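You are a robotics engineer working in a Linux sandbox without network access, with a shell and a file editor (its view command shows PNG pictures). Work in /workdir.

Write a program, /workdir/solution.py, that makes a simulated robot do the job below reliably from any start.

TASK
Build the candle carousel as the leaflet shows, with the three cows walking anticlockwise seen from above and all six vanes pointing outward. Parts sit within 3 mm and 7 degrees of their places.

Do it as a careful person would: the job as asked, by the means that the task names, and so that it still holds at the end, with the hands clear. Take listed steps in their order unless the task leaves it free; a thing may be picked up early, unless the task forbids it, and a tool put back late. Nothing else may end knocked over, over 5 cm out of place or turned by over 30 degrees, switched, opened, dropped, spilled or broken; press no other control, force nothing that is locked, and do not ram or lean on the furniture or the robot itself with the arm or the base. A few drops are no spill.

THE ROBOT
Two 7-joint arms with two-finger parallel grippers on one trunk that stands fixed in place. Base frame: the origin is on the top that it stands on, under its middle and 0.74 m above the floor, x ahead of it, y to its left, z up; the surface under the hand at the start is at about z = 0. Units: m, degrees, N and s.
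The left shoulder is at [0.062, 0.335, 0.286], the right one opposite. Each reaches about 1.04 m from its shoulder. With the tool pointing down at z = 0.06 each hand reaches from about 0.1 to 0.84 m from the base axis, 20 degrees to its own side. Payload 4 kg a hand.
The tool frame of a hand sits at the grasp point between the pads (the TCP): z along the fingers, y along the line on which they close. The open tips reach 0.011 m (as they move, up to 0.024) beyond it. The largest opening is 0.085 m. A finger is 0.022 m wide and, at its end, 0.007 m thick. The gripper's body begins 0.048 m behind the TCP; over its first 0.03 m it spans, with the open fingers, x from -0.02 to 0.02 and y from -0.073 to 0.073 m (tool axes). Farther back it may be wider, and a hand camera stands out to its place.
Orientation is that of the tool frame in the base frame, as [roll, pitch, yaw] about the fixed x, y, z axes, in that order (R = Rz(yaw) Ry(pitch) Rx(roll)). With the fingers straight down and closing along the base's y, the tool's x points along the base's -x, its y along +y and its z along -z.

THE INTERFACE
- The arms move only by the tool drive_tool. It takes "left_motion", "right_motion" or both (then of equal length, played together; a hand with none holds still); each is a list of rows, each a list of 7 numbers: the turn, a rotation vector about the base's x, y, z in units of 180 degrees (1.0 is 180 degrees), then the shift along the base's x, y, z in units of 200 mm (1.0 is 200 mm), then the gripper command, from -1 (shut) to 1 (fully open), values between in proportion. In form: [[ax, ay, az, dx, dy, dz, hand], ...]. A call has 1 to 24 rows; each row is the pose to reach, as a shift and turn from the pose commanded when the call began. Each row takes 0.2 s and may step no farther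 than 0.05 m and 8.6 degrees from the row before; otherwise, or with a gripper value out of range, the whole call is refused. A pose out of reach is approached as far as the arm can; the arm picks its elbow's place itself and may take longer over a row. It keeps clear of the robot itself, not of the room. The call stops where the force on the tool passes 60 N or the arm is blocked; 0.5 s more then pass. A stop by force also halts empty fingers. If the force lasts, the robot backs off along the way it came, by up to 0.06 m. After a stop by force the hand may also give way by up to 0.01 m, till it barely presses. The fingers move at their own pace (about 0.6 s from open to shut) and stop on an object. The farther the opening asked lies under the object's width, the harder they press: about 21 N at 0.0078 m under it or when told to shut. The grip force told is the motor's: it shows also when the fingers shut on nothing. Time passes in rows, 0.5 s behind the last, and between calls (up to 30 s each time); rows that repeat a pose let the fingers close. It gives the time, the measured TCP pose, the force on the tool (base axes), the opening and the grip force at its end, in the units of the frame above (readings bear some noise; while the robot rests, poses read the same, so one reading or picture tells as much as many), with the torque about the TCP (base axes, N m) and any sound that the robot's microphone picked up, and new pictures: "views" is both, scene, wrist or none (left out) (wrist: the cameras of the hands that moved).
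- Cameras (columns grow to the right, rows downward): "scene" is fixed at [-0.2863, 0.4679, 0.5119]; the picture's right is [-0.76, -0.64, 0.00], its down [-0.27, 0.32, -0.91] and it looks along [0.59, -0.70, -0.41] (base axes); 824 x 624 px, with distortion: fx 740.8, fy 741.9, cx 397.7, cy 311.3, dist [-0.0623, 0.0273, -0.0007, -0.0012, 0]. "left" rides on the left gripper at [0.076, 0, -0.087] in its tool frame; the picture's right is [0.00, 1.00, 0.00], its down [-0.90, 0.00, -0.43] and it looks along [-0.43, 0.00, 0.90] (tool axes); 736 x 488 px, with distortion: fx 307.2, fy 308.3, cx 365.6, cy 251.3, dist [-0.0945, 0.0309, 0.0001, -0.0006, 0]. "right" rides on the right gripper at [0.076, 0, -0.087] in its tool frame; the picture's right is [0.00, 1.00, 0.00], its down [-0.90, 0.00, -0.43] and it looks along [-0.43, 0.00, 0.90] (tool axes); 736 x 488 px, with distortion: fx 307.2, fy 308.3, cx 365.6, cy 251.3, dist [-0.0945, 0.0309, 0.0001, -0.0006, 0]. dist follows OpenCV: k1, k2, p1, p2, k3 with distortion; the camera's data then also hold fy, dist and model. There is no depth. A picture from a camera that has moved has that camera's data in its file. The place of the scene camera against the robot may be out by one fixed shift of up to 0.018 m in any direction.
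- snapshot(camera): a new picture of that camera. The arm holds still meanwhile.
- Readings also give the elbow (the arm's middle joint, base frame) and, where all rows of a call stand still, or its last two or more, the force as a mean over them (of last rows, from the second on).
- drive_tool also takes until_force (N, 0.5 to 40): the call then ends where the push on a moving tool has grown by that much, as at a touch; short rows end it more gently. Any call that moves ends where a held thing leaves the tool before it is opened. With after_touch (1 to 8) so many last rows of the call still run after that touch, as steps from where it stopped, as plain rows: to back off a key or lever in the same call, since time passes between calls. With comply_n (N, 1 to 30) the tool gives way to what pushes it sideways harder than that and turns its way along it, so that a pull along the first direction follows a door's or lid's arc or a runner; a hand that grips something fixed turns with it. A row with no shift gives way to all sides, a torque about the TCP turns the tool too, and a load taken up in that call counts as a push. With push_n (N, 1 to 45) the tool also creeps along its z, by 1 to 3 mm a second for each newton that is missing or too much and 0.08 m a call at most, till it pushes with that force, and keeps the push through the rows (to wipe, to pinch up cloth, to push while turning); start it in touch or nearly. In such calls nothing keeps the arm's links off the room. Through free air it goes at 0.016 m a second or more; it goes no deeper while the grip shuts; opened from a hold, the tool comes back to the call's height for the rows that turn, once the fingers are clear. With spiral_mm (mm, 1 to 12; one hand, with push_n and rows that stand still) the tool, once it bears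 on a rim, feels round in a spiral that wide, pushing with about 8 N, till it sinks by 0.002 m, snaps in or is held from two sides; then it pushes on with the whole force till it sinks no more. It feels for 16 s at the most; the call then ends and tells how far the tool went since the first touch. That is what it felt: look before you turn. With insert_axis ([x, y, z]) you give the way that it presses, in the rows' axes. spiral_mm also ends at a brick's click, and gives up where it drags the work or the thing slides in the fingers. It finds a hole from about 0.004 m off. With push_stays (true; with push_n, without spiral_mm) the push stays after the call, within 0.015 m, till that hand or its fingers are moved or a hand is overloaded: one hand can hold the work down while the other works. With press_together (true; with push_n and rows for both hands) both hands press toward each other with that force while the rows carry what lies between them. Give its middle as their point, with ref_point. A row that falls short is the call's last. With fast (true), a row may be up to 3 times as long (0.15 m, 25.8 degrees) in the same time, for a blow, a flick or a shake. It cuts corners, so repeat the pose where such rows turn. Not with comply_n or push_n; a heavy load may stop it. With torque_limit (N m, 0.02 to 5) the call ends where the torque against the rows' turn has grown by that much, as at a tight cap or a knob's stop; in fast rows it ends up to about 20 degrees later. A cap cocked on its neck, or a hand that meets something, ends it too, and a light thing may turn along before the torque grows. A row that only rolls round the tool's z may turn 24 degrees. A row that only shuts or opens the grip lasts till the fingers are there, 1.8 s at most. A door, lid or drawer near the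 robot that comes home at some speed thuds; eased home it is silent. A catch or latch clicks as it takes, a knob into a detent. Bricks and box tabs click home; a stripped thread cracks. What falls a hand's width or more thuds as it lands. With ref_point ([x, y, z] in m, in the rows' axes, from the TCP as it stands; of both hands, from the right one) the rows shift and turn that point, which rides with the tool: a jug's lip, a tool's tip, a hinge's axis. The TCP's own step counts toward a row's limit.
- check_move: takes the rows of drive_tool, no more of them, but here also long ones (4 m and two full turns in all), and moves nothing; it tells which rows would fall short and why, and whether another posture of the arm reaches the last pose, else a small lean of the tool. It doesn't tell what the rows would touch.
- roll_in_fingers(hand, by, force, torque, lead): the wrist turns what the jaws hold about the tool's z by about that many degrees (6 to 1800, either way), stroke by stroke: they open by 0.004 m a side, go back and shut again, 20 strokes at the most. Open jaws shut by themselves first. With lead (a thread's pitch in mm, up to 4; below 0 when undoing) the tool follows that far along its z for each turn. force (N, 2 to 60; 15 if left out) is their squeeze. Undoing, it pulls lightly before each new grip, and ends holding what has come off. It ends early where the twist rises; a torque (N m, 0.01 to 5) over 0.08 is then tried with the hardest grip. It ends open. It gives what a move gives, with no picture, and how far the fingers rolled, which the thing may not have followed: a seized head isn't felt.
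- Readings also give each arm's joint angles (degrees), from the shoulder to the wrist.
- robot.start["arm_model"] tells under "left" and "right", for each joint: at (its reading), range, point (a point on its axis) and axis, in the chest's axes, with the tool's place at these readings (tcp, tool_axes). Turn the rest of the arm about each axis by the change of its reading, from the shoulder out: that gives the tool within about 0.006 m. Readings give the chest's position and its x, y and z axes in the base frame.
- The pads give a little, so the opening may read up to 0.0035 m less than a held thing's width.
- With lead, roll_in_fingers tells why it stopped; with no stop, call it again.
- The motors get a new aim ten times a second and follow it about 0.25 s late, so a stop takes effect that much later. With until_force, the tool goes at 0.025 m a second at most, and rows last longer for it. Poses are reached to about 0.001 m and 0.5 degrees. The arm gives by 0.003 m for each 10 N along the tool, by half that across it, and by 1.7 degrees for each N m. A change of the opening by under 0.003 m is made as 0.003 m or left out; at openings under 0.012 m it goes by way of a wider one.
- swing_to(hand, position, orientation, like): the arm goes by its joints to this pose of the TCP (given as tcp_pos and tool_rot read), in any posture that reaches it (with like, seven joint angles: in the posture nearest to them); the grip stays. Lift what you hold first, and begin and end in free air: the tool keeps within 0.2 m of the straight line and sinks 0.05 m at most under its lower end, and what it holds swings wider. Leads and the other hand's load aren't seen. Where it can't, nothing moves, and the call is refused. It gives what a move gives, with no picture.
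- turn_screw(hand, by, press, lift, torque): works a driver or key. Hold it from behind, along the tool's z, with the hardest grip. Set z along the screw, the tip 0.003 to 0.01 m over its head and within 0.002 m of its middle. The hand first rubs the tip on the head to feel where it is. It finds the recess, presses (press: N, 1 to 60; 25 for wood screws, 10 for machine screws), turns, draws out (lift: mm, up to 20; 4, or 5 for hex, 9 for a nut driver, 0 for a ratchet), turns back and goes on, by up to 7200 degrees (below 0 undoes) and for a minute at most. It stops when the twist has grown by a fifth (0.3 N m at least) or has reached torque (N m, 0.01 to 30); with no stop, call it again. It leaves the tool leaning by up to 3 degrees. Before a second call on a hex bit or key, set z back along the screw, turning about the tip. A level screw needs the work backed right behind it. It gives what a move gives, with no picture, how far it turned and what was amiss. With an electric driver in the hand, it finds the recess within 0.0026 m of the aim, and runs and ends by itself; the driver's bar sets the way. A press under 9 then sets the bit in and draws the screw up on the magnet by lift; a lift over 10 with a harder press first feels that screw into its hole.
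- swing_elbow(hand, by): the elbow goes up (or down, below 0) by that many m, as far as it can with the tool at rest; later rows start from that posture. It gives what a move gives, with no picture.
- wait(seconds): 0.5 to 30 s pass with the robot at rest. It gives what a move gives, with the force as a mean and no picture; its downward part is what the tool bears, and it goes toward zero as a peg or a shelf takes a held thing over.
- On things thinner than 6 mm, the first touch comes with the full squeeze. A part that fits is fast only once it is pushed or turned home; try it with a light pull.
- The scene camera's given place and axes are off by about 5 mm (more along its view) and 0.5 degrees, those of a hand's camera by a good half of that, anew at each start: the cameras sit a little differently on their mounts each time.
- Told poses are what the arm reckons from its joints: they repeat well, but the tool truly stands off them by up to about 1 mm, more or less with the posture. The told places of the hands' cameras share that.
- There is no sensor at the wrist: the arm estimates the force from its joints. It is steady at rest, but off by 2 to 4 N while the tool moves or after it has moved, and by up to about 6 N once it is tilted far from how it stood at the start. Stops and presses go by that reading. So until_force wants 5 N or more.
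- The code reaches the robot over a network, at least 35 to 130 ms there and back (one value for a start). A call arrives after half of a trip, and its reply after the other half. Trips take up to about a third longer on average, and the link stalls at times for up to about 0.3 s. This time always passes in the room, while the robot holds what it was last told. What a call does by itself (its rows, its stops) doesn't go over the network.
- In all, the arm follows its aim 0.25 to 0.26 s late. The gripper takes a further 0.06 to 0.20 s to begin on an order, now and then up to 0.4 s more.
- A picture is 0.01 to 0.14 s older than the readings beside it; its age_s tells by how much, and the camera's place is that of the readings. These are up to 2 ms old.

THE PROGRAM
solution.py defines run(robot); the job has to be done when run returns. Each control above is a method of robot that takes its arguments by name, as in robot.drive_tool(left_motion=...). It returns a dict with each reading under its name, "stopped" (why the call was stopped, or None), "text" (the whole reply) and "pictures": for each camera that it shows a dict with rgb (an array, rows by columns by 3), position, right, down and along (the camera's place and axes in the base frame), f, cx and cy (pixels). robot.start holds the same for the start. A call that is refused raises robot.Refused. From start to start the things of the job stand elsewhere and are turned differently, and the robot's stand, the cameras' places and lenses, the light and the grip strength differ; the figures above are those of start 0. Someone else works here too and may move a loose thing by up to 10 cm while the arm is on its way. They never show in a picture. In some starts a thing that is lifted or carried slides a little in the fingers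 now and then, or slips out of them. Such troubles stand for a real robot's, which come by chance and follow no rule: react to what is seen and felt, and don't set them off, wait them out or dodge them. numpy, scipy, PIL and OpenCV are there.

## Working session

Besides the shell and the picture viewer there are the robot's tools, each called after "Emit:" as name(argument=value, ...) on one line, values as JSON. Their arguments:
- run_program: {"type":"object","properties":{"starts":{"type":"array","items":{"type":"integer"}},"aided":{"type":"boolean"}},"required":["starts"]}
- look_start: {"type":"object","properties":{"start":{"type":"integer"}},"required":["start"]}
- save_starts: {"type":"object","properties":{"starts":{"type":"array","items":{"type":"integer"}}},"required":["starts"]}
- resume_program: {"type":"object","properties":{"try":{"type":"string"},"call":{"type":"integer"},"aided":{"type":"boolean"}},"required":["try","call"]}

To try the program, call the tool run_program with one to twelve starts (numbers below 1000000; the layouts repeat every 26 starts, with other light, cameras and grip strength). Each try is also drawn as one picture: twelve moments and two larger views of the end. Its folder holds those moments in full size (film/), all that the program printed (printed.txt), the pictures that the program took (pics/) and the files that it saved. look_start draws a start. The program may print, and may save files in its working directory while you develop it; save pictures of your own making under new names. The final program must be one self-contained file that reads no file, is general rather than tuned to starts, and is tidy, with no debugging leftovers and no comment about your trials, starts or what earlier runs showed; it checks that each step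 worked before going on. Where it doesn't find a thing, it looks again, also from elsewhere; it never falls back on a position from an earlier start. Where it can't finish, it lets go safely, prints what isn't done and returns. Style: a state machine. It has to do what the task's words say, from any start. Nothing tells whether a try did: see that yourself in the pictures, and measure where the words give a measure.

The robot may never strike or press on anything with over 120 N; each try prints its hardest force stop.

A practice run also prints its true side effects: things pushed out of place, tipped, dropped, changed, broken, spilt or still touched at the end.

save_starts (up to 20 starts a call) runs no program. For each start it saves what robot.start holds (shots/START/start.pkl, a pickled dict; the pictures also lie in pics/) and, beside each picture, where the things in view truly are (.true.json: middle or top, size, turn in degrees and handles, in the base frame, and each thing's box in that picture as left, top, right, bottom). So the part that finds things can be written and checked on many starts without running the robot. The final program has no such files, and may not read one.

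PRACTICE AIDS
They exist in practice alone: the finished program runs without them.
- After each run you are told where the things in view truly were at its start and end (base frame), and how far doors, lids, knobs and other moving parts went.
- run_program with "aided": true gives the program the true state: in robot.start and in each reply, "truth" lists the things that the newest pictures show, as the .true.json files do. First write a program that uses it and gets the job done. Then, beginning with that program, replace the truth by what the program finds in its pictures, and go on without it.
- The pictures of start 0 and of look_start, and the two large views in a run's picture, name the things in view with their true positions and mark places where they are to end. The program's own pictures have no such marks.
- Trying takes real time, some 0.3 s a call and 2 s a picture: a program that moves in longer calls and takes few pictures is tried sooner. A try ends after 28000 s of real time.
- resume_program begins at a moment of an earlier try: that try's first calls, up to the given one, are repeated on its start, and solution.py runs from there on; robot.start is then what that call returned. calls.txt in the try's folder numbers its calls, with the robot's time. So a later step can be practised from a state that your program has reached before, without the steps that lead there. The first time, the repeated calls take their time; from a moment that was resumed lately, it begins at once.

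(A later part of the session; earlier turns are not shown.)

```bash
cd /workdir && cat src/m_build.py && cat src/k_hand.py
```

```text
# ------------------------------------------------------------------ the job, as a state machine

MOST_TROUBLES, MOST_PICKS = 40, 70
UNSEEN = block((0, -1, 0), (0.6, 1, 0.18))
UNSEEN_LEAFLETS = block((0, -1, 0), (0.1, 1, 0.33)).at(shift(0.45 * X) @ turn(Y, 35))
# Where the cameras stand to see the whole work top: x, y, the heading they look toward, and their lean from straight down.
OUTLOOKS = {"left": [(0.31, 0.2, 15, 15), (0.3, 0, 10, 15), (0.33, 0.04, 90, 20), (0.2, 0.06, 90, 20), (0.29, 0.18, 180, 24), (0.3, 0.03, 180, 25)],
            "right": [(0.3, -0.31, 15, 15), (0.28, -0.12, -15, 15), (0.33, -0.2, -90, 25), (0.21, -0.18, -90, 20), (0.28, -0.08, 180, 24),
                      (0.3, -0.28, 180, 24)]}
ENTERED = 3.5 * MM
PECKS = [0 * X] * 2 + [radius * MM * level(degrees + 60 * radius) for radius in (0.7, 1.3) for degrees in (0, 180, 90, 270)]


class Builder:
    """Each state does one step, checks it and returns the next state."""

    def __init__(self, robot):
        self.link, self.scene = Link(robot), Scene()
        self.hands = left, right = [Hand(self.link, side, self.scene) for side in ("left", "right")]
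        left.other, right.other = right, left
        self.planner, self.random = Planner(self.scene, self.hands), np.random.default_rng(0)
        self.plan, self.to_build, self.surveyed = None, True, False
        self.troubles = self.picks = self.passes = self.setbacks = 0

    @property
    def holder(self):
        return next((hand for hand in self.hands if hand.part), None)

    def run(self, state):
        while state:
            try:
                state = state()
            except Trouble as trouble:
                print(f"Setback: {trouble}.")
                self.troubles += 1
                state = self.recover if self.troubles < MOST_TROUBLES else self.give_up

    # ---- states

    def survey(self):
        """Look over the whole work top, from other places after every setback."""
        scene = self.scene
        for hand in self.hands if scene.things else ():
            hand.park()
        views = self.look_around(OUTLOOKS)
        if not scene.things:
            scene.find_room(views)
        back, middle = scene.of(LEAFLET)[0].place[:2, 3]
        views += self.look_around({"right": [(back - 0.05, scene.wall + 0.12, 180, 5), (back - 0.12, scene.wall + 0.14, 90, 0)],
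                                   "left": [(back - 0.05, 0.2, 180, 5), (back - 0.04, middle, 180, 5)]})
        scene.take_stock(views)
        self.surveyed = True
        if scene.missing() and self.troubles < 2:
            raise Trouble(f"a {scene.missing()[0].name} was not found")
        return self.choose

    def choose(self):
        if not self.scene.open_seats():
            return self.finish if self.surveyed else self.survey
        if self.picks >= MOST_PICKS:
            return self.give_up
        self.plan = self.planner.next_move()
        if not self.plan:
            raise Trouble(f"no {self.scene.open_seats()[0].kind.name} can be reached")
        self.picks, self.passes, self.setbacks, self.surveyed = self.picks + 1, 0, 0, False
        return self.drag if isinstance(self.plan, Drag) else self.pick

    def drag(self):
        """Draw a part out of a tight place."""
        _, hand, part, tool, posture, way = self.plan
        tips = inverse(part.place) @ tool
        if self.approach(hand, posture, 0, part, tips):
            hand.reach(part.place @ tips @ shift(-STAND_OFF * Z))
            hand.reach(shift(4 * MM * Z) @ part.place @ tips)
            hand.lower(9 * MM, 1.1 * MM)
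            hand.slide(shift(way) @ hand.aim, 0.004, until_force=8)
            part.place = shift(way * norm((hand.tool - tool)[:2, 3]) / norm(way)) @ part.place
            hand.back_off()
            self.sight(hand, part, 20, 6 * MM)
        return self.choose

    def pick(self):
        _, hand, part, grasp, posture, self.to_build = self.plan
        if not self.approach(hand, posture, grasp.openings[0], part, grasp.tools[0]):
            return self.choose
        if not np.isfinite(grasp.strain(part.place, self.scene.solids(part).grown(-MM), 80)[0]):
            return self.choose
        tool = part.place @ grasp.tools[0]
        self.planner.tried.append(tool)
        hand.reach(tool @ shift(-STAND_OFF * Z))
        hand.reach(tool)
        hand.shut(grasp)
        hand.hold(part, grasp)
        hand.leave(Z, 0.03)
        return self.examine

    def examine(self):
        """See how the part sits in the fingers, and choose what to do with it."""
        hand = self.holder
        self.measure(hand.part, [hand])
        if self.to_build and self.setbacks < 3:
            self.plan = self.planner.fitting(hand, hand.part, hand.grasp, True)
            if self.plan:
                return self.carry
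            self.plan = self.planner.passing(hand) if self.passes < 4 else None
            if self.plan:
                return self.pass_on
        return self.lay_down

    def pass_on(self):
        """Give the part to the other hand, which takes it in a better way."""
        giver, (_, grasp, giving, taking) = self.holder, self.plan
        taker, part = giver.other, giver.part
        self.passes += 1
        if giver.route(giving, giver.surroundings()) is None:
            taker.park()
        giver.go(giving)
        taker.bring(taking, grasp.openings[0])
        self.measure(part, [giver, taker])
        taker.reach(part.place @ grasp.tools[0] @ shift(-0.03 * Z))
        self.measure(part, [taker, giver])
        taker.reach(part.place @ grasp.tools[0])
        taker.shut(grasp)
        taker.hold(part, grasp)
        giver.let_go()
        giver.back_off()
        return self.examine

    def carry(self):
        """Bring the part over its seat, and the other hand's camera beside it."""
        hand, (_, seat, same, grasp, posture) = self.holder, self.plan
        hand.grasp = grasp
        hand.other.park()
        hand.go(posture)
        hand.other.set_fingers(0.02)
        hand.other.go(self.planner.lookout(hand, seat))
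        self.measure(hand.part, [hand, hand.other], seat)
        if not np.isfinite(hand.grasp.strain(self.scene.goal(seat) @ same, self.scene.solids(hand.part).grown(-MM))[0]):
            raise Trouble(f"the {hand.part.kind.name} has shifted in the fingers")
        hand.reach(shift(2 * HOVER * Z) @ self.scene.mouths(seat)[0] @ same @ hand.grasp.tools[0])
        return self.insert

    def insert(self):
        hand, seat = self.holder, self.plan.seat
        for gate in range(len(self.scene.mouths(seat))):
            if not any(self.enter(gate, aside) for aside in PECKS):
                raise Trouble(f"the {hand.part.kind.name} does not go in")
        return self.release

    def release(self):
        hand, seat = self.holder, self.plan.seat
        part = hand.part
        hand.let_go()
        hand.back_off()
        self.measure(part, [hand, hand.other], seat)
        if not self.scene.sits(part, seat):
            raise Trouble(f"the {part.kind.name} does not sit in its place")
        self.scene.built[seat] = part
        return self.choose

    def lay_down(self):
        hand = self.holder
        part, self.plan = hand.part, self.planner.resting(hand)
        if not self.plan:
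            raise Trouble(f"there is no room for the {part.kind.name}")
        hand.other.park()
        hand.go(self.plan.posture)
        with contextlib.suppress(Trouble):
            self.measure(part, [hand])
        if not hand.slide(shift(6 * MM * Z) @ self.plan.place @ hand.grasp.tools[0], 0.005, until_force=6):
            hand.lower(12 * MM, 1.1 * MM)
        hand.let_go()
        hand.back_off()
        if self.setbacks:
            return self.survey
        self.sight(hand, part, 10, 3 * MM)
        return self.choose

    def recover(self):
        """Get both hands clear, then go on with the part that is still held or look at everything afresh."""
        self.setbacks += 1
        for hand in sorted(self.hands, key=lambda hand: hand is self.holder):
            hand.aim = hand.tool
            if hand.part:
                hand.grip_again()
            if hand.part and self.setbacks > 5:
                hand.put_down()
            if not hand.part and hand.opening == 0:
                hand.set_fingers(hand.width + 0.01)
            if clearance(hand.hand(), hand.tool, hand.surroundings())[0] < 0.012:
                hand.leave(Z if hand.part or self.setbacks % 2 == 0 else -hand.tool[:3, 2], 0.03)
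        if self.holder:
            return self.examine if self.setbacks < 4 else self.lay_down
        return self.survey

    def finish(self):
        for hand in self.hands:
            hand.park()
        print("The carousel is built.")

    def give_up(self):
        for hand in self.hands:
            with contextlib.suppress(Trouble):
                hand.aim = hand.tool
                if hand.part:
                    hand.put_down()
                hand.set_fingers(hand.width + 0.01)
                hand.back_off()
                hand.park()
        missing = collections.Counter(seat.kind.name for seat in itertools.chain(*STEPS) if seat not in self.scene.built)
        print("Not built in:", ", ".join(f"{count} x {name}" for name, count in missing.items()) or "nothing, but the last check failed")

    # ---- what the states share

    def look_around(self, outlooks):
        views, unseen = [], UNSEEN if self.scene.things else UNSEEN + UNSEEN_LEAFLETS
        for side, spots in outlooks.items():
            hand = next(hand for hand in self.hands if hand.side == side)
            hand.other.park(unseen)
            spots = spots + self.random.uniform(-1, 1, (len(spots), 4)) * [0.03, 0.03, 20, 4] * min(self.troubles, 1)
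            tools = [shift((x, y, 0.35)) @ frame(-Z, -level(toward)) @ turn(Y, -lean) @ turn(Z, 90) @ inverse(CAMERA) for x, y, toward, lean in spots]
            world = hand.surroundings() + unseen
            tools = [tool for tool in tools if clearance(hand_solids(OPEN), tool, world)[0] > 0.005]
            while tools:
                options = [(costs[0] + 0.3 * np.abs(q[0] - hand.joints).max(), k, q[0])
                           for k, (q, costs) in enumerate(hand.postures(tool, world) for tool in tools) if len(q)]
                found = cheapest(options, len(options), lambda option: hand.route(option[2], world))
                if not found:
                    break
                del tools[found[1]]
                hand.bring(found[2], OPEN, unseen)
                views.append(hand.look())
        return views

    def approach(self, hand, posture, opening, part, tool):
        """Bring a hand over a part and tell whether that lies as the plan had it."""
        hand.other.park()
        hand.bring(posture, opening)
        before = part.place
        self.sight(hand, part, 3, 1.5 * MM)
        distance, angle = difference(before @ tool, part.place @ tool)
        return distance < 5 * MM and angle < 10

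    def sight(self, hand, part, degrees, metres):
        """Find a part that lies near its believed place, and make sure that it is not the other way round."""
        views, others, best = [hand.look()], self.scene.others(part), None
        for twin in (np.eye(4), *part.kind.twins):
            found = Thing(part.kind, (best or part).place @ twin)
            track([found], [Belief(found.place, degrees, metres, shift(found.middle))], views, others)
            best = found if merit(found) > merit(best) + 0.15 else best
        if best.support < 0.5 or best.cover < -0.1:
            raise Trouble(f"the {part.kind.name} is not where it was expected")
        part.place = best.place

    def measure(self, part, hands, seat=None, afresh=True):
        """Fit a part, and what it is to go onto, to the pictures of these hands. Unless it is done afresh,
        nothing has touched them since the last time."""
        holder, views = self.holder, [hand.look() for hand in hands]
        carriers = [self.scene.parent(seat), *(self.scene.of(PLATTER) if seat.kind is CROSSBAR else [])] if seat else []
        things, before, doubt = [part, *carriers], [thing.place for thing in carriers], 1 + self.setbacks if afresh else 0.25
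        beliefs = [holder.belief(doubt) if holder else Belief(part.place, 3, 1.5 * MM, shift(part.middle))]
        beliefs += [Belief(thing.place, (0.2, 0.2, 1) if thing.kind is BASE else (1, 1, 5), MM if afresh else 0.3 * MM) for thing in carriers]
        if afresh:
            track(things, beliefs, views, self.scene.others(*things), views[1:])
            if holder and part.support < 0.6:
                track(things, [holder.belief(4 * doubt), *beliefs[1:]], views, self.scene.others(*things), views[1:])
        else:
            fit(things, beliefs, views, self.scene.others(*things), FINE, views[1:])
        if min(thing.support for thing in things) < 0.5:
            for thing, belief in zip(things, beliefs):
                thing.place = belief.place
            raise Trouble(f"the {part.kind.name} cannot be made out")
        for thing, place in zip(carriers, before):
            self.scene.carry_along(thing, place, *carriers)
        if holder:
            holder.hold(part, holder.grasp)

    def line_up(self, gate, aside):
        """Steer the held part to just over a mouth. Each move scatters a little, so the aim is the mean of what the looks ask for."""
        hand, (_, seat, same, _, _), looks = self.holder, self.plan, 0
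        for attempt in range(6):
            self.measure(hand.part, [hand, hand.other], seat, not attempt)
            wanted, place = shift(HOVER * Z + aside) @ self.scene.mouths(seat)[gate], hand.part.place @ inverse(same)
            miss = apply(wanted, seat.corners) - apply(place, seat.corners)
            off = norm(miss[:, :2]).max()
            if attempt and off < (0.3 + 0.05 * attempt) * MM and abs(miss[0, 2]) < 2 * MM and difference(wanted, place)[1] < 1.2 or attempt == 5:
                return
            looks = looks + 1 if off < MM and abs(miss[0, 2]) < 2 * MM else 1
            hand.hop(between(hand.aim, wanted @ inverse(place) @ hand.aim, 1 / looks))

    def enter(self, gate, aside):
        """One attempt to lower the held part into a mouth; if it stops on the rim, it is lifted again."""
        hand, (_, seat, same, _, _) = self.holder, self.plan
        self.line_up(gate, aside)
        mouths, start = self.scene.mouths(seat), hand.aim

        def depth():
            return mouths[gate][2, 3] - (hand.part.place @ inverse(same))[2, 3]

        hand.lower(ENTERED + MM - depth(), 1.1 * MM)
        if depth() < ENTERED:
            hand.slide(start, 3 * MM)
            return False
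        if gate == len(mouths) - 1:
            hand.lower(seat.depth + 4 * MM - depth(), 1.8 * MM)
            hand.slide(shift(MM * Z) @ hand.aim)
        return True


def run(robot):
    builder = Builder(robot)
    builder.run(builder.survey)


# ------------------------------------------------------------------ an arm with its camera and what it holds

PARKED = {"left": (-10, -18, 0, 80, 0, 105), "right": (-25, -20, -25, 76, 0, 105)}
CLEAR, EMPTY = 0.018, 0.6 * MM


def way_out(tool, direction, hand, world, least):
    """The nearest pose in a direction, at least so far off, at which the hand is well clear of the world."""
    poses = np.array([shift(step * direction) @ tool for step in np.arange(least, 0.2, 0.01)])
    gaps = clearance(hand, poses, world, CLEAR)
    blocked = np.flatnonzero(gaps < min(gaps[0], MM) - 1e-4)
    return poses[gaps[:blocked[0] if len(blocked) else None].argmax()]


class Hand(Arm):
    def __init__(self, link, side, scene):
        super().__init__(link, side)
        self.scene, self.lens = scene, Lens(link.reading["pictures"][side])
        self.other = self.part = self.grasp = None

    def surroundings(self):
        return self.scene.solids(self.part, self.other.part) + self.other.solids(margin=0.01)

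    def parked(self):
        return np.r_[np.radians(PARKED[self.side]), np.clip(self.joints[6], -2.5, 2.5)]

    def go(self, q, *unseen):
        if difference(self.kin.tool_at(q), self.tool)[0] > 0.01 or np.abs(q - self.joints).max() > 0.2:
            things = join([TABLE] + [thing.solids() for thing in self.scene.others(self.part, self.other.part)])
            if clearance(self.hand(), self.tool, things)[0] < -3 * MM:
                raise Trouble(f"the {self.side} hand is not clear of the things round it")
            self.travel(q, join([self.surroundings(), *unseen]))

    def bring(self, q, opening, *unseen):
        """Take the empty hand somewhere, with the fingers no wider on the way than they have to be."""
        if opening < self.opening:
            self.set_fingers(opening)
        self.go(q, *unseen)
        if opening > self.opening:
            self.set_fingers(opening)

    def park(self, *unseen):
        self.go(self.parked(), *unseen)

    def moved(self):
        if self.part:
            self.part.place = self.tool @ inverse(self.grasp.tools[0])
            if not self.has(self.grasp):
                raise Trouble(f"the {self.part.kind.name} slipped in the {self.side} hand")

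    def has(self, grasp):
        return self.width > EMPTY and abs(self.width - grasp.widths[0]) < 4 * MM

    def grip_again(self):
        """Let the fingers finish shutting on a part that has slipped; if it is gone, it has to be looked for."""
        part, grasp = self.part, self.grasp
        self.forget()
        self.set_fingers(0)
        if self.width > EMPTY:
            self.hold(part, grasp)
        else:
            self.scene.things.remove(part)

    def hold(self, part, grasp):
        """Note how the part sits in the fingers now."""
        self.part, self.grasp = part, Grasps([inverse(part.place) @ self.tool], [self.width], *grasp.columns[2:])
        self.load = part.kind.solids.at(inverse(self.grasp.tools[0]))

    def belief(self, doubt):
        """How the held part may have moved: the pads let it slide and turn only between them."""
        pads = self.tool @ shift((tip_reach(self.width) - 5 * MM) * Z)
        return Belief(self.part.place, doubt * np.array([2, 6, 2]), doubt * MM * np.array([1.5, 0.7, 1.5]), pads)

    def forget(self):
        self.part, self.grasp, self.load = None, None, Solids()

    def shut(self, grasp):
        self.set_fingers(0)
        if not self.has(grasp):
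            raise Trouble(f"the {self.side} hand shut to {self.width / MM:.0f} mm instead of {grasp.widths[0] / MM:.0f}")

    def let_go(self):
        opening = max(self.grasp.openings[0], self.width + 4 * MM)
        self.forget()
        self.set_fingers(opening)

    def reach(self, target, pace=0.005):
        """Move straight, feeling for anything in the way."""
        if self.slide(target, pace, until_force=8):
            raise Trouble(f"the {self.side} hand met something")

    def hop(self, target):
        """Go to a pose that is very near by way of one above it, since the joints stick over short ways."""
        if self.drive([shift(2.5 * MM * Z) @ target] * 2 + [target]):
            raise Trouble(f"the {self.side} hand was stopped")

    def lower(self, most, lag):
        """Go down in small steps till something bears the hand, so that it stays so far over its aim."""
        start = self.aim
        for depth in np.linspace(0, most, math.ceil(max(most, 0) / (1.3 * MM)) + 1)[1:]:
            if self.drive([shift(-depth * Z) @ start]):
                raise Trouble(f"the {self.side} hand was stopped")
            if self.tool[2, 3] - start[2, 3] + depth > lag:
                return

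    def leave(self, direction, least):
        """Move straight till the hand is well clear of everything."""
        if self.slide(way_out(self.aim, direction, self.hand(), self.surroundings(), least), 0.012):
            raise Trouble(f"the {self.side} hand was stopped as it left")

    def back_off(self):
        self.leave(-self.tool[:3, 2], STAND_OFF)

    def put_down(self):
        """Set what is held on whatever is under it."""
        self.slide(shift(-self.tool[2, 3] * Z) @ self.aim, 0.003, until_force=6)
        self.let_go()

    def look(self):
        picture = self.link.call("snapshot", camera=self.side)["pictures"][self.side]
        own = (finger_solids(self.width).grown(MM) + PALM.only([1])).at(self.tool)
        return View(self.lens, picture, own + self.other.solids(hand=hand_solids(self.other.width).grown(MM)))
```

```bash
cd /workdir && cat src/j_grasps.py && cat src/i_scene.py
```

```text
# ------------------------------------------------------------------ ways to hold a part

STAND_OFF = 0.05
ROUND = range(0, 360, 15)


def patch(x, y, z):
    """Points spread over a face or line; each coordinate is a number or a range in millimetres."""
    spans = [np.linspace(*span, 5) if np.ndim(span) else [span] for span in (x, y, z)]
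    return MM * np.array(list(itertools.product(*spans)), float)


def pinch(one, other, closing, back, pitches=ROUND, turns=(0,), final=False, cost=0.0, depths=(-2, 0.5, 3, 6, 10), sides=(-9, -5, 0, 5, 9)):
    """Grasps in which the pads close along an axis on two faces. The hand stands toward back, pitched about
    that axis; the point between the faces lies so many millimetres deep and aside on the pads."""
    middle, width = (one.mean(0) + other.mean(0)) / 2, round(abs((one.mean(0) - other.mean(0)) @ closing), 4)
    tip, grasps = tip_reach(width), []
    for pitch, sign, depth, side in itertools.product(pitches, (1, -1), depths, sides):
        z = -apply(turn(closing, pitch), back)
        tool = frame(z, sign * np.cross(closing, z), middle) @ shift((side * MM, 0, depth * MM - tip))
        held = min(np.minimum(tip - seen[:, 2], 0.011 - np.abs(seen[:, 0])).max() for seen in (apply(inverse(tool), face) for face in (one, other)))
        if held > 2.4 * MM:
            grasps += [(turn(Z, degrees) @ tool, width, cost + 200 * max(0.007 - held, 0) + 0.03 * abs(side), final) for degrees in turns]
    return grasps


def across(axis, half, x, y, z):
    """Two faces that lie so far to either side of a patch."""
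    return patch(x, y, z) + half * MM * axis, patch(x, y, z) - half * MM * axis, axis


def root_edges(degrees):
    """The two long edges of a vane's root that the pads meet when they close at this roll, and the direction of the hand."""
    closing = apply(turn(X, degrees), Y)
    corner = np.sign(closing) * [0, 4.8, 6.2]
    return *(patch((1, 19), sign * corner[1], 6.2 + sign * corner[2]) for sign in (1, -1)), closing, np.cross(X, closing)


HALF, SLOPES = range(0, 180, 15), (-135, -120, -90, -60, -45, 45, 60, 90, 120, 135)
FAMILIES = {
    PLATTER: [pinch(*across(Y, 4, 0, 0, (106, 130)), Z, [0], HALF, True, 0, [18], [0]),
              pinch(*across(Y, 4, 0, 0, (90, 120)), Z, [-60, -40, -20, 20, 40, 60], HALF[::2], True, 0.5, [5, 12], [0]),
              pinch(*across(Y, 4, 0, 0, (40, 60)), Z, [-90, -60, 60, 90], HALF[::2], False, 1, [8], [0])],
    COW: [pinch(patch(23.4, (-4, 4), 22.7), patch(-18.7, (-4, 4), (19, 24)), X, Z, final=True),
          pinch(*across(Y, 6, (-14, 6), 0, (15, 25)), Z, final=True, cost=0.2, depths=(3, 8, 12), sides=(-5, 0, 5)),
          pinch(patch(14.2, (-5, 5), 1.4), patch(-20.8, (-5, 5), 1.4), X, Z, cost=0.6, sides=(-7, 0, 7)),
          pinch(*across(Y, 6.9, (-14, 8), 0, 1.4), -Z, range(-60, 61, 15), cost=0.8, depths=(3, 6), sides=[0]),
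          pinch(patch((-5, 5), (-2, 2), 28), patch((-5, 5), (-2, 2), -9), Z, Y, cost=0.8, depths=(3, 6), sides=[0])],
    PILLAR: [pinch(*across(Y, 9, 0, 0, (98, 112)), Z, range(-20, 21, 10), HALF, True, 0, [10], [0]),
             pinch(*across(Y, 7, 0, 0, (45, 70)), Z, SLOPES, HALF[::2], True, 0.5, (0.5, 4, 8), (-5, 0, 5))],
    CANDLE: [pinch(*across(Y, 7, 0, 0, (28, 48)), Z, range(-30, 31, 15), HALF, True, 0, [12], [0]),
             pinch(*across(Y, 7, 0, 0, (22, 46)), Z, SLOPES, HALF[::2], True, 0.5, (0.5, 4, 8), (-5, 0, 5))],
    CROSSBAR: [pinch(*across(Y, 12, (x - 9, x + 9), 0, (2, 10)), Z, final=True, cost=abs(x) / 60, depths=(0.5, 3.5), sides=[0])
               for x in (-40, -20, 0, 20, 40)]
    + [pinch(*across(Z, 6, (x - 9, x + 9), (-9, 9), 6), Y, cost=1, depths=(-2, 6), sides=[0]) for x in (-30, 30)],
    HUB: [pinch(*across(X, 27, 0, (-9, 9), (3, 22)), Z, turns=(0, 60, 120), final=True, depths=(-2, 2, 7), sides=(-5, 0, 5)),
          pinch(*across(Z, 12.5, (-20, 20), (-20, 20), 12.5), X, ROUND[::2], cost=1, depths=(-10, 0), sides=[0])],
    VANE: [pinch(*across(Y, 4.8, (-3, 19), 0, (1.5, 11)), Z, final=True, depths=(0.5, 3, 5), sides=(-6, -3, 0, 3, 6)),
           pinch(apply(BLADE, patch(71.8, (-9, 9), 0)), patch(-4.9, (-3.5, 3.5), (2, 11)), X, Z, cost=0.3),
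           pinch(patch((-2, 2), (-2, 2), 12.4), patch((-2, 2), (-2, 2), -8.6), Z, Y, cost=0.6, depths=(2, 4), sides=(-5, 0, 5)),
           pinch(*across(Z, 6.2, (8, 24), (-4, 4), 6.2), Y, cost=0.6, depths=(0.5, 3), sides=(-2, 0)),
           pinch(*across(X, 3, 0, (-2, 2), (-7.5, -2)), Z, cost=1, depths=(0.5, 3), sides=(-8, -4, 0, 4, 8)),
           pinch(*(apply(BLADE, patch((46, 64), (-12, 12), z)) for z in (1, -1)), BLADE[:3, 2], BLADE[:3, 1],
                 cost=0.8, depths=(-6, 0, 6), sides=[0]),
           pinch(*across(Y, 4.8, (16, 32), 0, (1, 5)), -Z, range(-45, 46, 15), cost=1, depths=(1, 2.5), sides=(-4, 0, 4))]
    + [pinch(*root_edges(roll), [side + pitch for side in (0, 180) for pitch in range(-45, 46, 15)],
             cost=1.2 if roll == 52 else 1.8, depths=(3, 5, 7), sides=(-8, -4, 0, 4, 8)) for roll in (18, 35, 52, 72, 110, 128, 155)]}


class Grasps:
    """Ways to hold a part: tool poses in its frame, the widths held and opened to, and which can build it in."""

    def __init__(self, *columns):
        self.columns = self.tools, self.widths, self.openings, self.costs, self.final = [np.asarray(column) for column in columns]

    def __getitem__(self, chosen):
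        return Grasps(*(column[np.atleast_1d(chosen)] for column in self.columns))

    def __len__(self):
        return len(self.costs)

    def __add__(self, other):
        return Grasps(*map(np.concatenate, zip(self.columns, other.columns)))

    def best(self, costs, each, most=1000):
        """The indices of the cheapest grasps, with only so many from each direction."""
        ways = np.column_stack([self.tools[:, :3, 1:3].reshape(-1, 6).round(2), 10 * self.widths]) + 0.0
        ways, counts, chosen = np.unique(ways, axis=0, return_inverse=True)[1].ravel(), collections.Counter(), []
        for i in np.argsort(costs, kind="stable")[:np.isfinite(costs).sum()]:
            counts[ways[i]] += 1
            if counts[ways[i]] <= each:
                chosen.append(i)
        return np.array(chosen[:most], int)

    def gaps(self, place, world, openings, steps):
        """The least gap of the hand to the world, at these steps along the tool."""
        gaps = np.full(len(self), 0.012)
        for opening, step in itertools.product(np.unique(openings), steps):
            which = np.flatnonzero((openings == opening) & (gaps > -0.002))
            gaps[which] = np.minimum(gaps[which], clearance(hand_solids(opening), place @ self.tools[which] @ shift(step * Z), world, 0.012))
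        return gaps

    def room(self, place, world):
        """The least gap of the hand while it comes, shuts and lifts, or the other way round."""
        return np.min([self.gaps(place, world, self.openings, [0, -0.02, -STAND_OFF]), self.gaps(place, world, self.widths, [0]),
                       self.gaps(shift(0.025 * Z) @ place, world, self.widths, [0])], 0)

    def strain(self, place, world, most_lean=70):
        """What speaks against holding a part so at a place: nearness to other things, and lean."""
        lean = np.degrees(np.arccos(np.clip(-(place @ self.tools)[:, 2, 2], -1, 1)))
        strain, good = np.full(len(self), np.inf), lean < most_lean
        gaps = self[good].room(place, world)
        strain[good] = np.where(gaps > 0.8 * MM, 0.002 / np.maximum(gaps, 0.5 * MM) + (lean[good] / 50) ** 2, np.inf)
        return strain

    def building(self, kind, place, world):
        """The strain of building a part in at a place, and more as far as it is hidden there from the hand's camera."""
        strain, marks = self.strain(place, world, 55), apply(shift(0.012 * Z) @ place, kind.shape.patches[0][::6])
        hiding = Hulls.around(world.only(norm(world.poses[:, :3, 3] - place[:3, 3]) < 0.16))
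        for i in np.flatnonzero(np.isfinite(strain)):
            strain[i] += 3 * hiding.hide(marks, apply(shift(0.012 * Z) @ place @ self.tools[i], CAMERA[:3, 3]), MM).mean()
        return strain

    def passing(self, takers):
        """What speaks against passing the part from each of these grasps to each of the takers."""
        strain = np.full((len(self), len(takers)), np.inf)
        for i, (tool, opening) in enumerate(zip(self.tools, self.openings)):
            apart = np.degrees(np.arccos(np.clip(takers.tools[:, :3, 2] @ tool[:3, 2], -1, 1)))
            good = np.flatnonzero(apart > 65)
            giver = join([hand_solids(self.widths[i]), hand_solids(opening), finger_solids(opening).at(shift(-0.02 * Z))]).at(tool)
            gaps = np.minimum(takers[good].gaps(np.eye(4), giver, takers.openings[good], [0, -0.02, -STAND_OFF]),
                              takers[good].gaps(np.eye(4), giver, takers.widths[good], [0]))
            strain[i, good] = np.where(gaps > 3.5 * MM, 0.008 / np.maximum(gaps, MM) + ((apart[good] - 100) / 80) ** 2, np.inf)
        return strain


@functools.cache
def grasps_of(kind):
    grasps = Grasps(*zip(*[(tool, width, min(width + 2 * spare, OPEN), cost + extra, final)
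                           for family in FAMILIES[kind] for tool, width, cost, final in family
                           for spare, extra in ((0.007, 0), (0.003, 0.5), (0.002, 1.2))[:2 + (kind is VANE)] if not extra or width < 0.075]))
    return grasps[(grasps.gaps(np.eye(4), kind.solids, grasps.widths + 1.7 * MM, [0]) > 0)
                  & (grasps.gaps(np.eye(4), kind.solids, grasps.openings, [0.003, -0.015, -0.03]) > MM)]


# ------------------------------------------------------------------ the leaflet's steps, and what is known of the work top

class Seat:
    """Where a part belongs on the part that carries it, how far it slides in to get there, and the
    outermost point of it that has to meet a hole or a peg."""

    def __init__(self, kind, parent, offset, depth, corner):
        self.kind, self.parent, self.offset, self.depth = kind, parent, offset, depth * MM
        self.corners = MM * np.array(corner) * [[1, 1, 1], [-1, -1, 1]]


PLATTER_HEIGHT, HUB_HEIGHT = 23.6, 130
STEPS = ([Seat(PLATTER, BASE, upright(PLATTER_HEIGHT * MM * Z, 30), 12, (0, 0, -16))],
         [Seat(COW, PLATTER, turn(Z, a) @ upright(MM * np.array([SLOT_RADIUS, 0, PLATTER_TOP]), 90), 9, (7, 0, -9)) for a in (0, 120, 240)],
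         [Seat(PILLAR, BASE, shift(MM * np.array([r, 0, BASE_TOP])), 11, (0, 0, -11)) for r in (SOCKET_RADIUS, -SOCKET_RADIUS)],
         [Seat(CANDLE, BASE, shift(MM * np.array([0, r, BASE_TOP])), 12, (0, 0, -12)) for r in (SOCKET_RADIUS, -SOCKET_RADIUS)],
         [Seat(CROSSBAR, BASE, shift((BASE_TOP + PILLAR_SHOULDER) * MM * Z), 11, (SOCKET_RADIUS, 0, 0))],
         [Seat(HUB, PLATTER, upright(HUB_HEIGHT * MM * Z, -30), 12, (0, 0, 0))],
         [Seat(VANE, HUB, turn(Z, a) @ shift(MM * np.array([VANE_RADIUS, 0, HUB_TOP])), 8.6, (3, 3, -8.6)) for a in range(0, 360, 60)])
PARTS = {step[0].kind: len(step) for step in STEPS}
SEARCH_ORDER = (BASE, RACK, CANDLE_TRAY, PILLAR_TRAY, PLATTER, PILLAR, HUB, CANDLE, CROSSBAR, FRAME, STAND, COW, VANE)
SITE = disc(0.081, (BASE_TOP + 1) * MM, 0.2)


def same_places(kind):
    """The turns of a part after which it sits in its seat just as well."""
    count = {PLATTER: 6}.get(kind, kind.symmetry or 12)
    middle = {PILLAR: PILLAR_SHOULDER / 2, CROSSBAR: 6}.get(kind)
    flips = [np.eye(4)] + ([about(middle * MM * Z, turn(X, 180))] if middle else [])
    return [turn(Z, 360 * k / count) @ flip for flip in flips for k in range(count)]


class Scene:
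    def __init__(self):
        self.things, self.built, self.wall = [], {}, -0.44

    def of(self, kind):
        return [thing for thing in self.things if thing.kind is kind]

    def others(self, *without):
        return [thing for thing in self.things if thing not in without]

    def loose(self):
        return [thing for thing in self.things if thing.kind in PARTS and thing not in self.built.values()]

    def open_seats(self):
        """The empty seats of the first step that is not done."""
        return next(filter(None, ([seat for seat in step if seat not in self.built] for step in STEPS)), [])

    def parent(self, seat):
        return self.of(seat.parent)[0]

    def goal(self, seat):
        return self.parent(seat).place @ seat.offset

    def mouths(self, seat):
        """The places on its way in at which a part meets a hole or a peg. The crossbar first meets the spindle."""
        goal = self.goal(seat)
        spindle = [pose(goal[:3, :3], apply(self.of(PLATTER)[0].place, SPINDLE_TOP * MM * Z))] if seat.kind is CROSSBAR else []
        return spindle + [goal @ shift(seat.depth * Z)]

    def sits(self, part, seat):
        """Whether a part is home in a seat, within the play that it has there. Those that can spin may be turned anyhow."""
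        goal, spins = self.goal(seat), part.kind in (PLATTER, HUB, PILLAR, CANDLE)
        misses = [inverse(goal) @ part.place @ inverse(same) for same in same_places(seat.kind)]
        return part.kind is seat.kind and any(
            abs(miss[2, 3]) < 2.5 * MM and norm(miss[:3, 3]) < 4 * MM
            and (angle_between(Z, miss[:3, 2]) < 6 if spins else difference(np.eye(4), miss)[1] < 11) for miss in misses)

    def riders(self, thing, kinds=PARTS):
        """The parts of these kinds that are built on a thing."""
        return [part for seat, part in self.built.items() if seat.parent is thing.kind and seat.kind in kinds]

    def carousel(self, last_kind=VANE):
        """The room that the carousel will take once the parts of this kind are built in."""
        places, solids = {BASE: self.of(BASE)[0].place}, []
        for seat in itertools.chain(*STEPS):
            if last_kind not in places or seat.kind is last_kind:
                places[seat.kind] = places[seat.parent] @ seat.offset
                solids.append(seat.kind.solids.at(places[seat.kind]))
        return join(solids)

    def carry_along(self, thing, old_place, *without):
        """A thing has been found moved: so has all that is built on it."""
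        for rider in self.riders(thing):
            if rider not in without:
                before, rider.place = rider.place, thing.place @ inverse(old_place) @ rider.place
                self.carry_along(rider, before)

    def on_site(self):
        """The loose parts that lie where the carousel is to stand."""
        site = SITE.at(self.of(BASE)[0].place)
        return [part for part in self.loose() if clearance(part.kind.solids, part.place, site)[0] < 0]

    def lying_on(self, part):
        lifted = [shift(height * Z) @ part.place for height in np.arange(0.006, 0.04, 0.004)]
        return [other for other in self.loose() if other is not part and other.middle[2] > part.place[2, 3] - 0.03
                and clearance(part.kind.solids, lifted, other.solids()).min() < -1.5 * MM]

    def room(self):
        """What stands round the work top: the robot's trunk, the walls, and the bounds of what has been seen."""
        back = min([thing.place[0, 3] for thing in self.of(LEAFLET)] + [0.51]) + 0.165
        return join([TRUNK, block((-1, self.wall - 0.2, 0), (1, self.wall, 2)), block((back, -1, 0), (1, 1, 2)),
                     block((-1, 0.66, 0), (1, 1, 2)), block((-1, -1, 0), (-0.32, 1, 2)), block((-1, -1, 1.05), (1, 1, 2))])

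    def solids(self, *without):
        return join([TABLE, self.room()] + [thing.solids() for thing in self.others(*without)])

    def find_room(self, views):
        """Learn how the cameras see and sit, and where the fixed things stand."""
        for lens in {view.lens for view in views}:
            lens.table_tone = table_tone([view for view in views if view.lens is lens])
        for stages in (CALIBRATION, CALIBRATION[1:]):
            marks = []
            for kind in (BASE, RACK, CANDLE_TRAY):
                marks.append(find_flat(kind, views, marks))
            calibrate(marks, views, marks, stages)
        self.wall, self.things = find_wall(views), find_leaflets(views)
        self.things.append(find_flat(PANE_RACK, views, self.things + marks[:2]))

    def missing(self):
        return [kind for kind, count in PARTS.items() if len(self.of(kind)) < count]

    def still_there(self, thing, views):
        """Whether the pictures show a thing about where it was; its place is brought up to date.
        A part that is built in may be hidden by the others, so it takes plain signs to give it up."""
        others = self.others(thing)
        if thing.kind not in PARTS:
            found = Thing(thing.kind, thing.place)
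            there = fit([found], [standing(thing.place, 2, 2 * MM)], views, others, ROUGH) > 0.4
        else:
            found = recognise(thing.kind, Belief(thing.place, 2, MM, shift(thing.middle)), nearest_views(views, thing.middle, 8), others, 0)
            if thing in self.built.values():
                return not found or found.support > 0.5 or found.cover > -0.5
            there = found and found.support > 0.5 and (merit(found) > -0.15 or found.support > 0.6 and found.cover > -0.3)
        if there:
            before, thing.place, thing.support = thing.place, found.place, found.support
            self.carry_along(thing, before)
        return there

    def follow_carousel(self, views):
        """Find the base again if it has been moved, and see how far the platter and the hub have spun."""
        base = self.of(BASE)[0]
        if not self.still_there(base, views):
            before, found = base.place, find_flat(BASE, views, [thing for thing in self.others(base) if thing.kind not in PARTS])
            base.place = min(found.place, found.place @ turn(Z, 180), key=lambda place: difference(before, place)[1])
            self.carry_along(base, before)
        for rotor in self.riders(base, [PLATTER]) + [part for part in self.built.values() if part.kind is HUB]:
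            spinning, before = [rotor, *self.riders(rotor, (COW, VANE))], rotor.place
            find_turn(spinning, views, self.others(*spinning))
            self.carry_along(rotor, before, *spinning)

    def take_stock(self, views):
        """Keep what is still in its place, look for the rest, and note which parts are built in."""
        if self.built:
            self.follow_carousel(views)
        for thing in [thing for kind in SEARCH_ORDER for thing in self.of(kind)]:
            if not self.still_there(thing, views):
                self.things.remove(thing)
        self.built = {seat: part for seat, part in self.built.items() if part in self.things}
        kept = len(self.things)
        for kind in SEARCH_ORDER:
            while len(self.of(kind)) < PARTS.get(kind, 1):
                thing = self.find(kind, views)
                if not thing:
                    break
                self.things.append(thing)
        for k, thing in list(enumerate(self.things))[kept:]:
            if thing.kind in (COW, VANE) and merit(thing) < 0.3:
                again = recognise(thing.kind, anyhow(thing.kind, thing.middle, 0.008), nearest_views(views, thing.middle, 6), self.others(thing), 6000)
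                self.things[k] = max(thing, again, key=merit)
        if not self.built:
            calibrate([thing for thing in self.things if thing.support > 0.6 and thing.kind is not PANE_RACK], views, self.things, FINE[:1])
        for seat in itertools.chain(*STEPS):
            if seat not in self.built and (seat.parent is BASE or any(built.kind is seat.parent for built in self.built)):
                self.built.update((seat, part) for part in self.loose() if self.sits(part, seat))

    def find(self, kind, views):
        if kind not in PARTS:
            return find_flat(kind, views, self.things)
        lying = find_flat(kind, views, self.things) if kind is CROSSBAR else None
        options = [lying if convincing(lying) else max(lying, find_loose(kind, views, self.things), key=merit)]
        for seat in self.open_seats():
            seated = Thing(seat.kind, self.goal(seat))
            if seat.kind is kind and not any(self.sits(part, seat) for part in self.of(kind)) and self.still_there(seated, views):
                options.append(seated)
        return max(options, key=lambda thing: thing.support if thing else -1)
```

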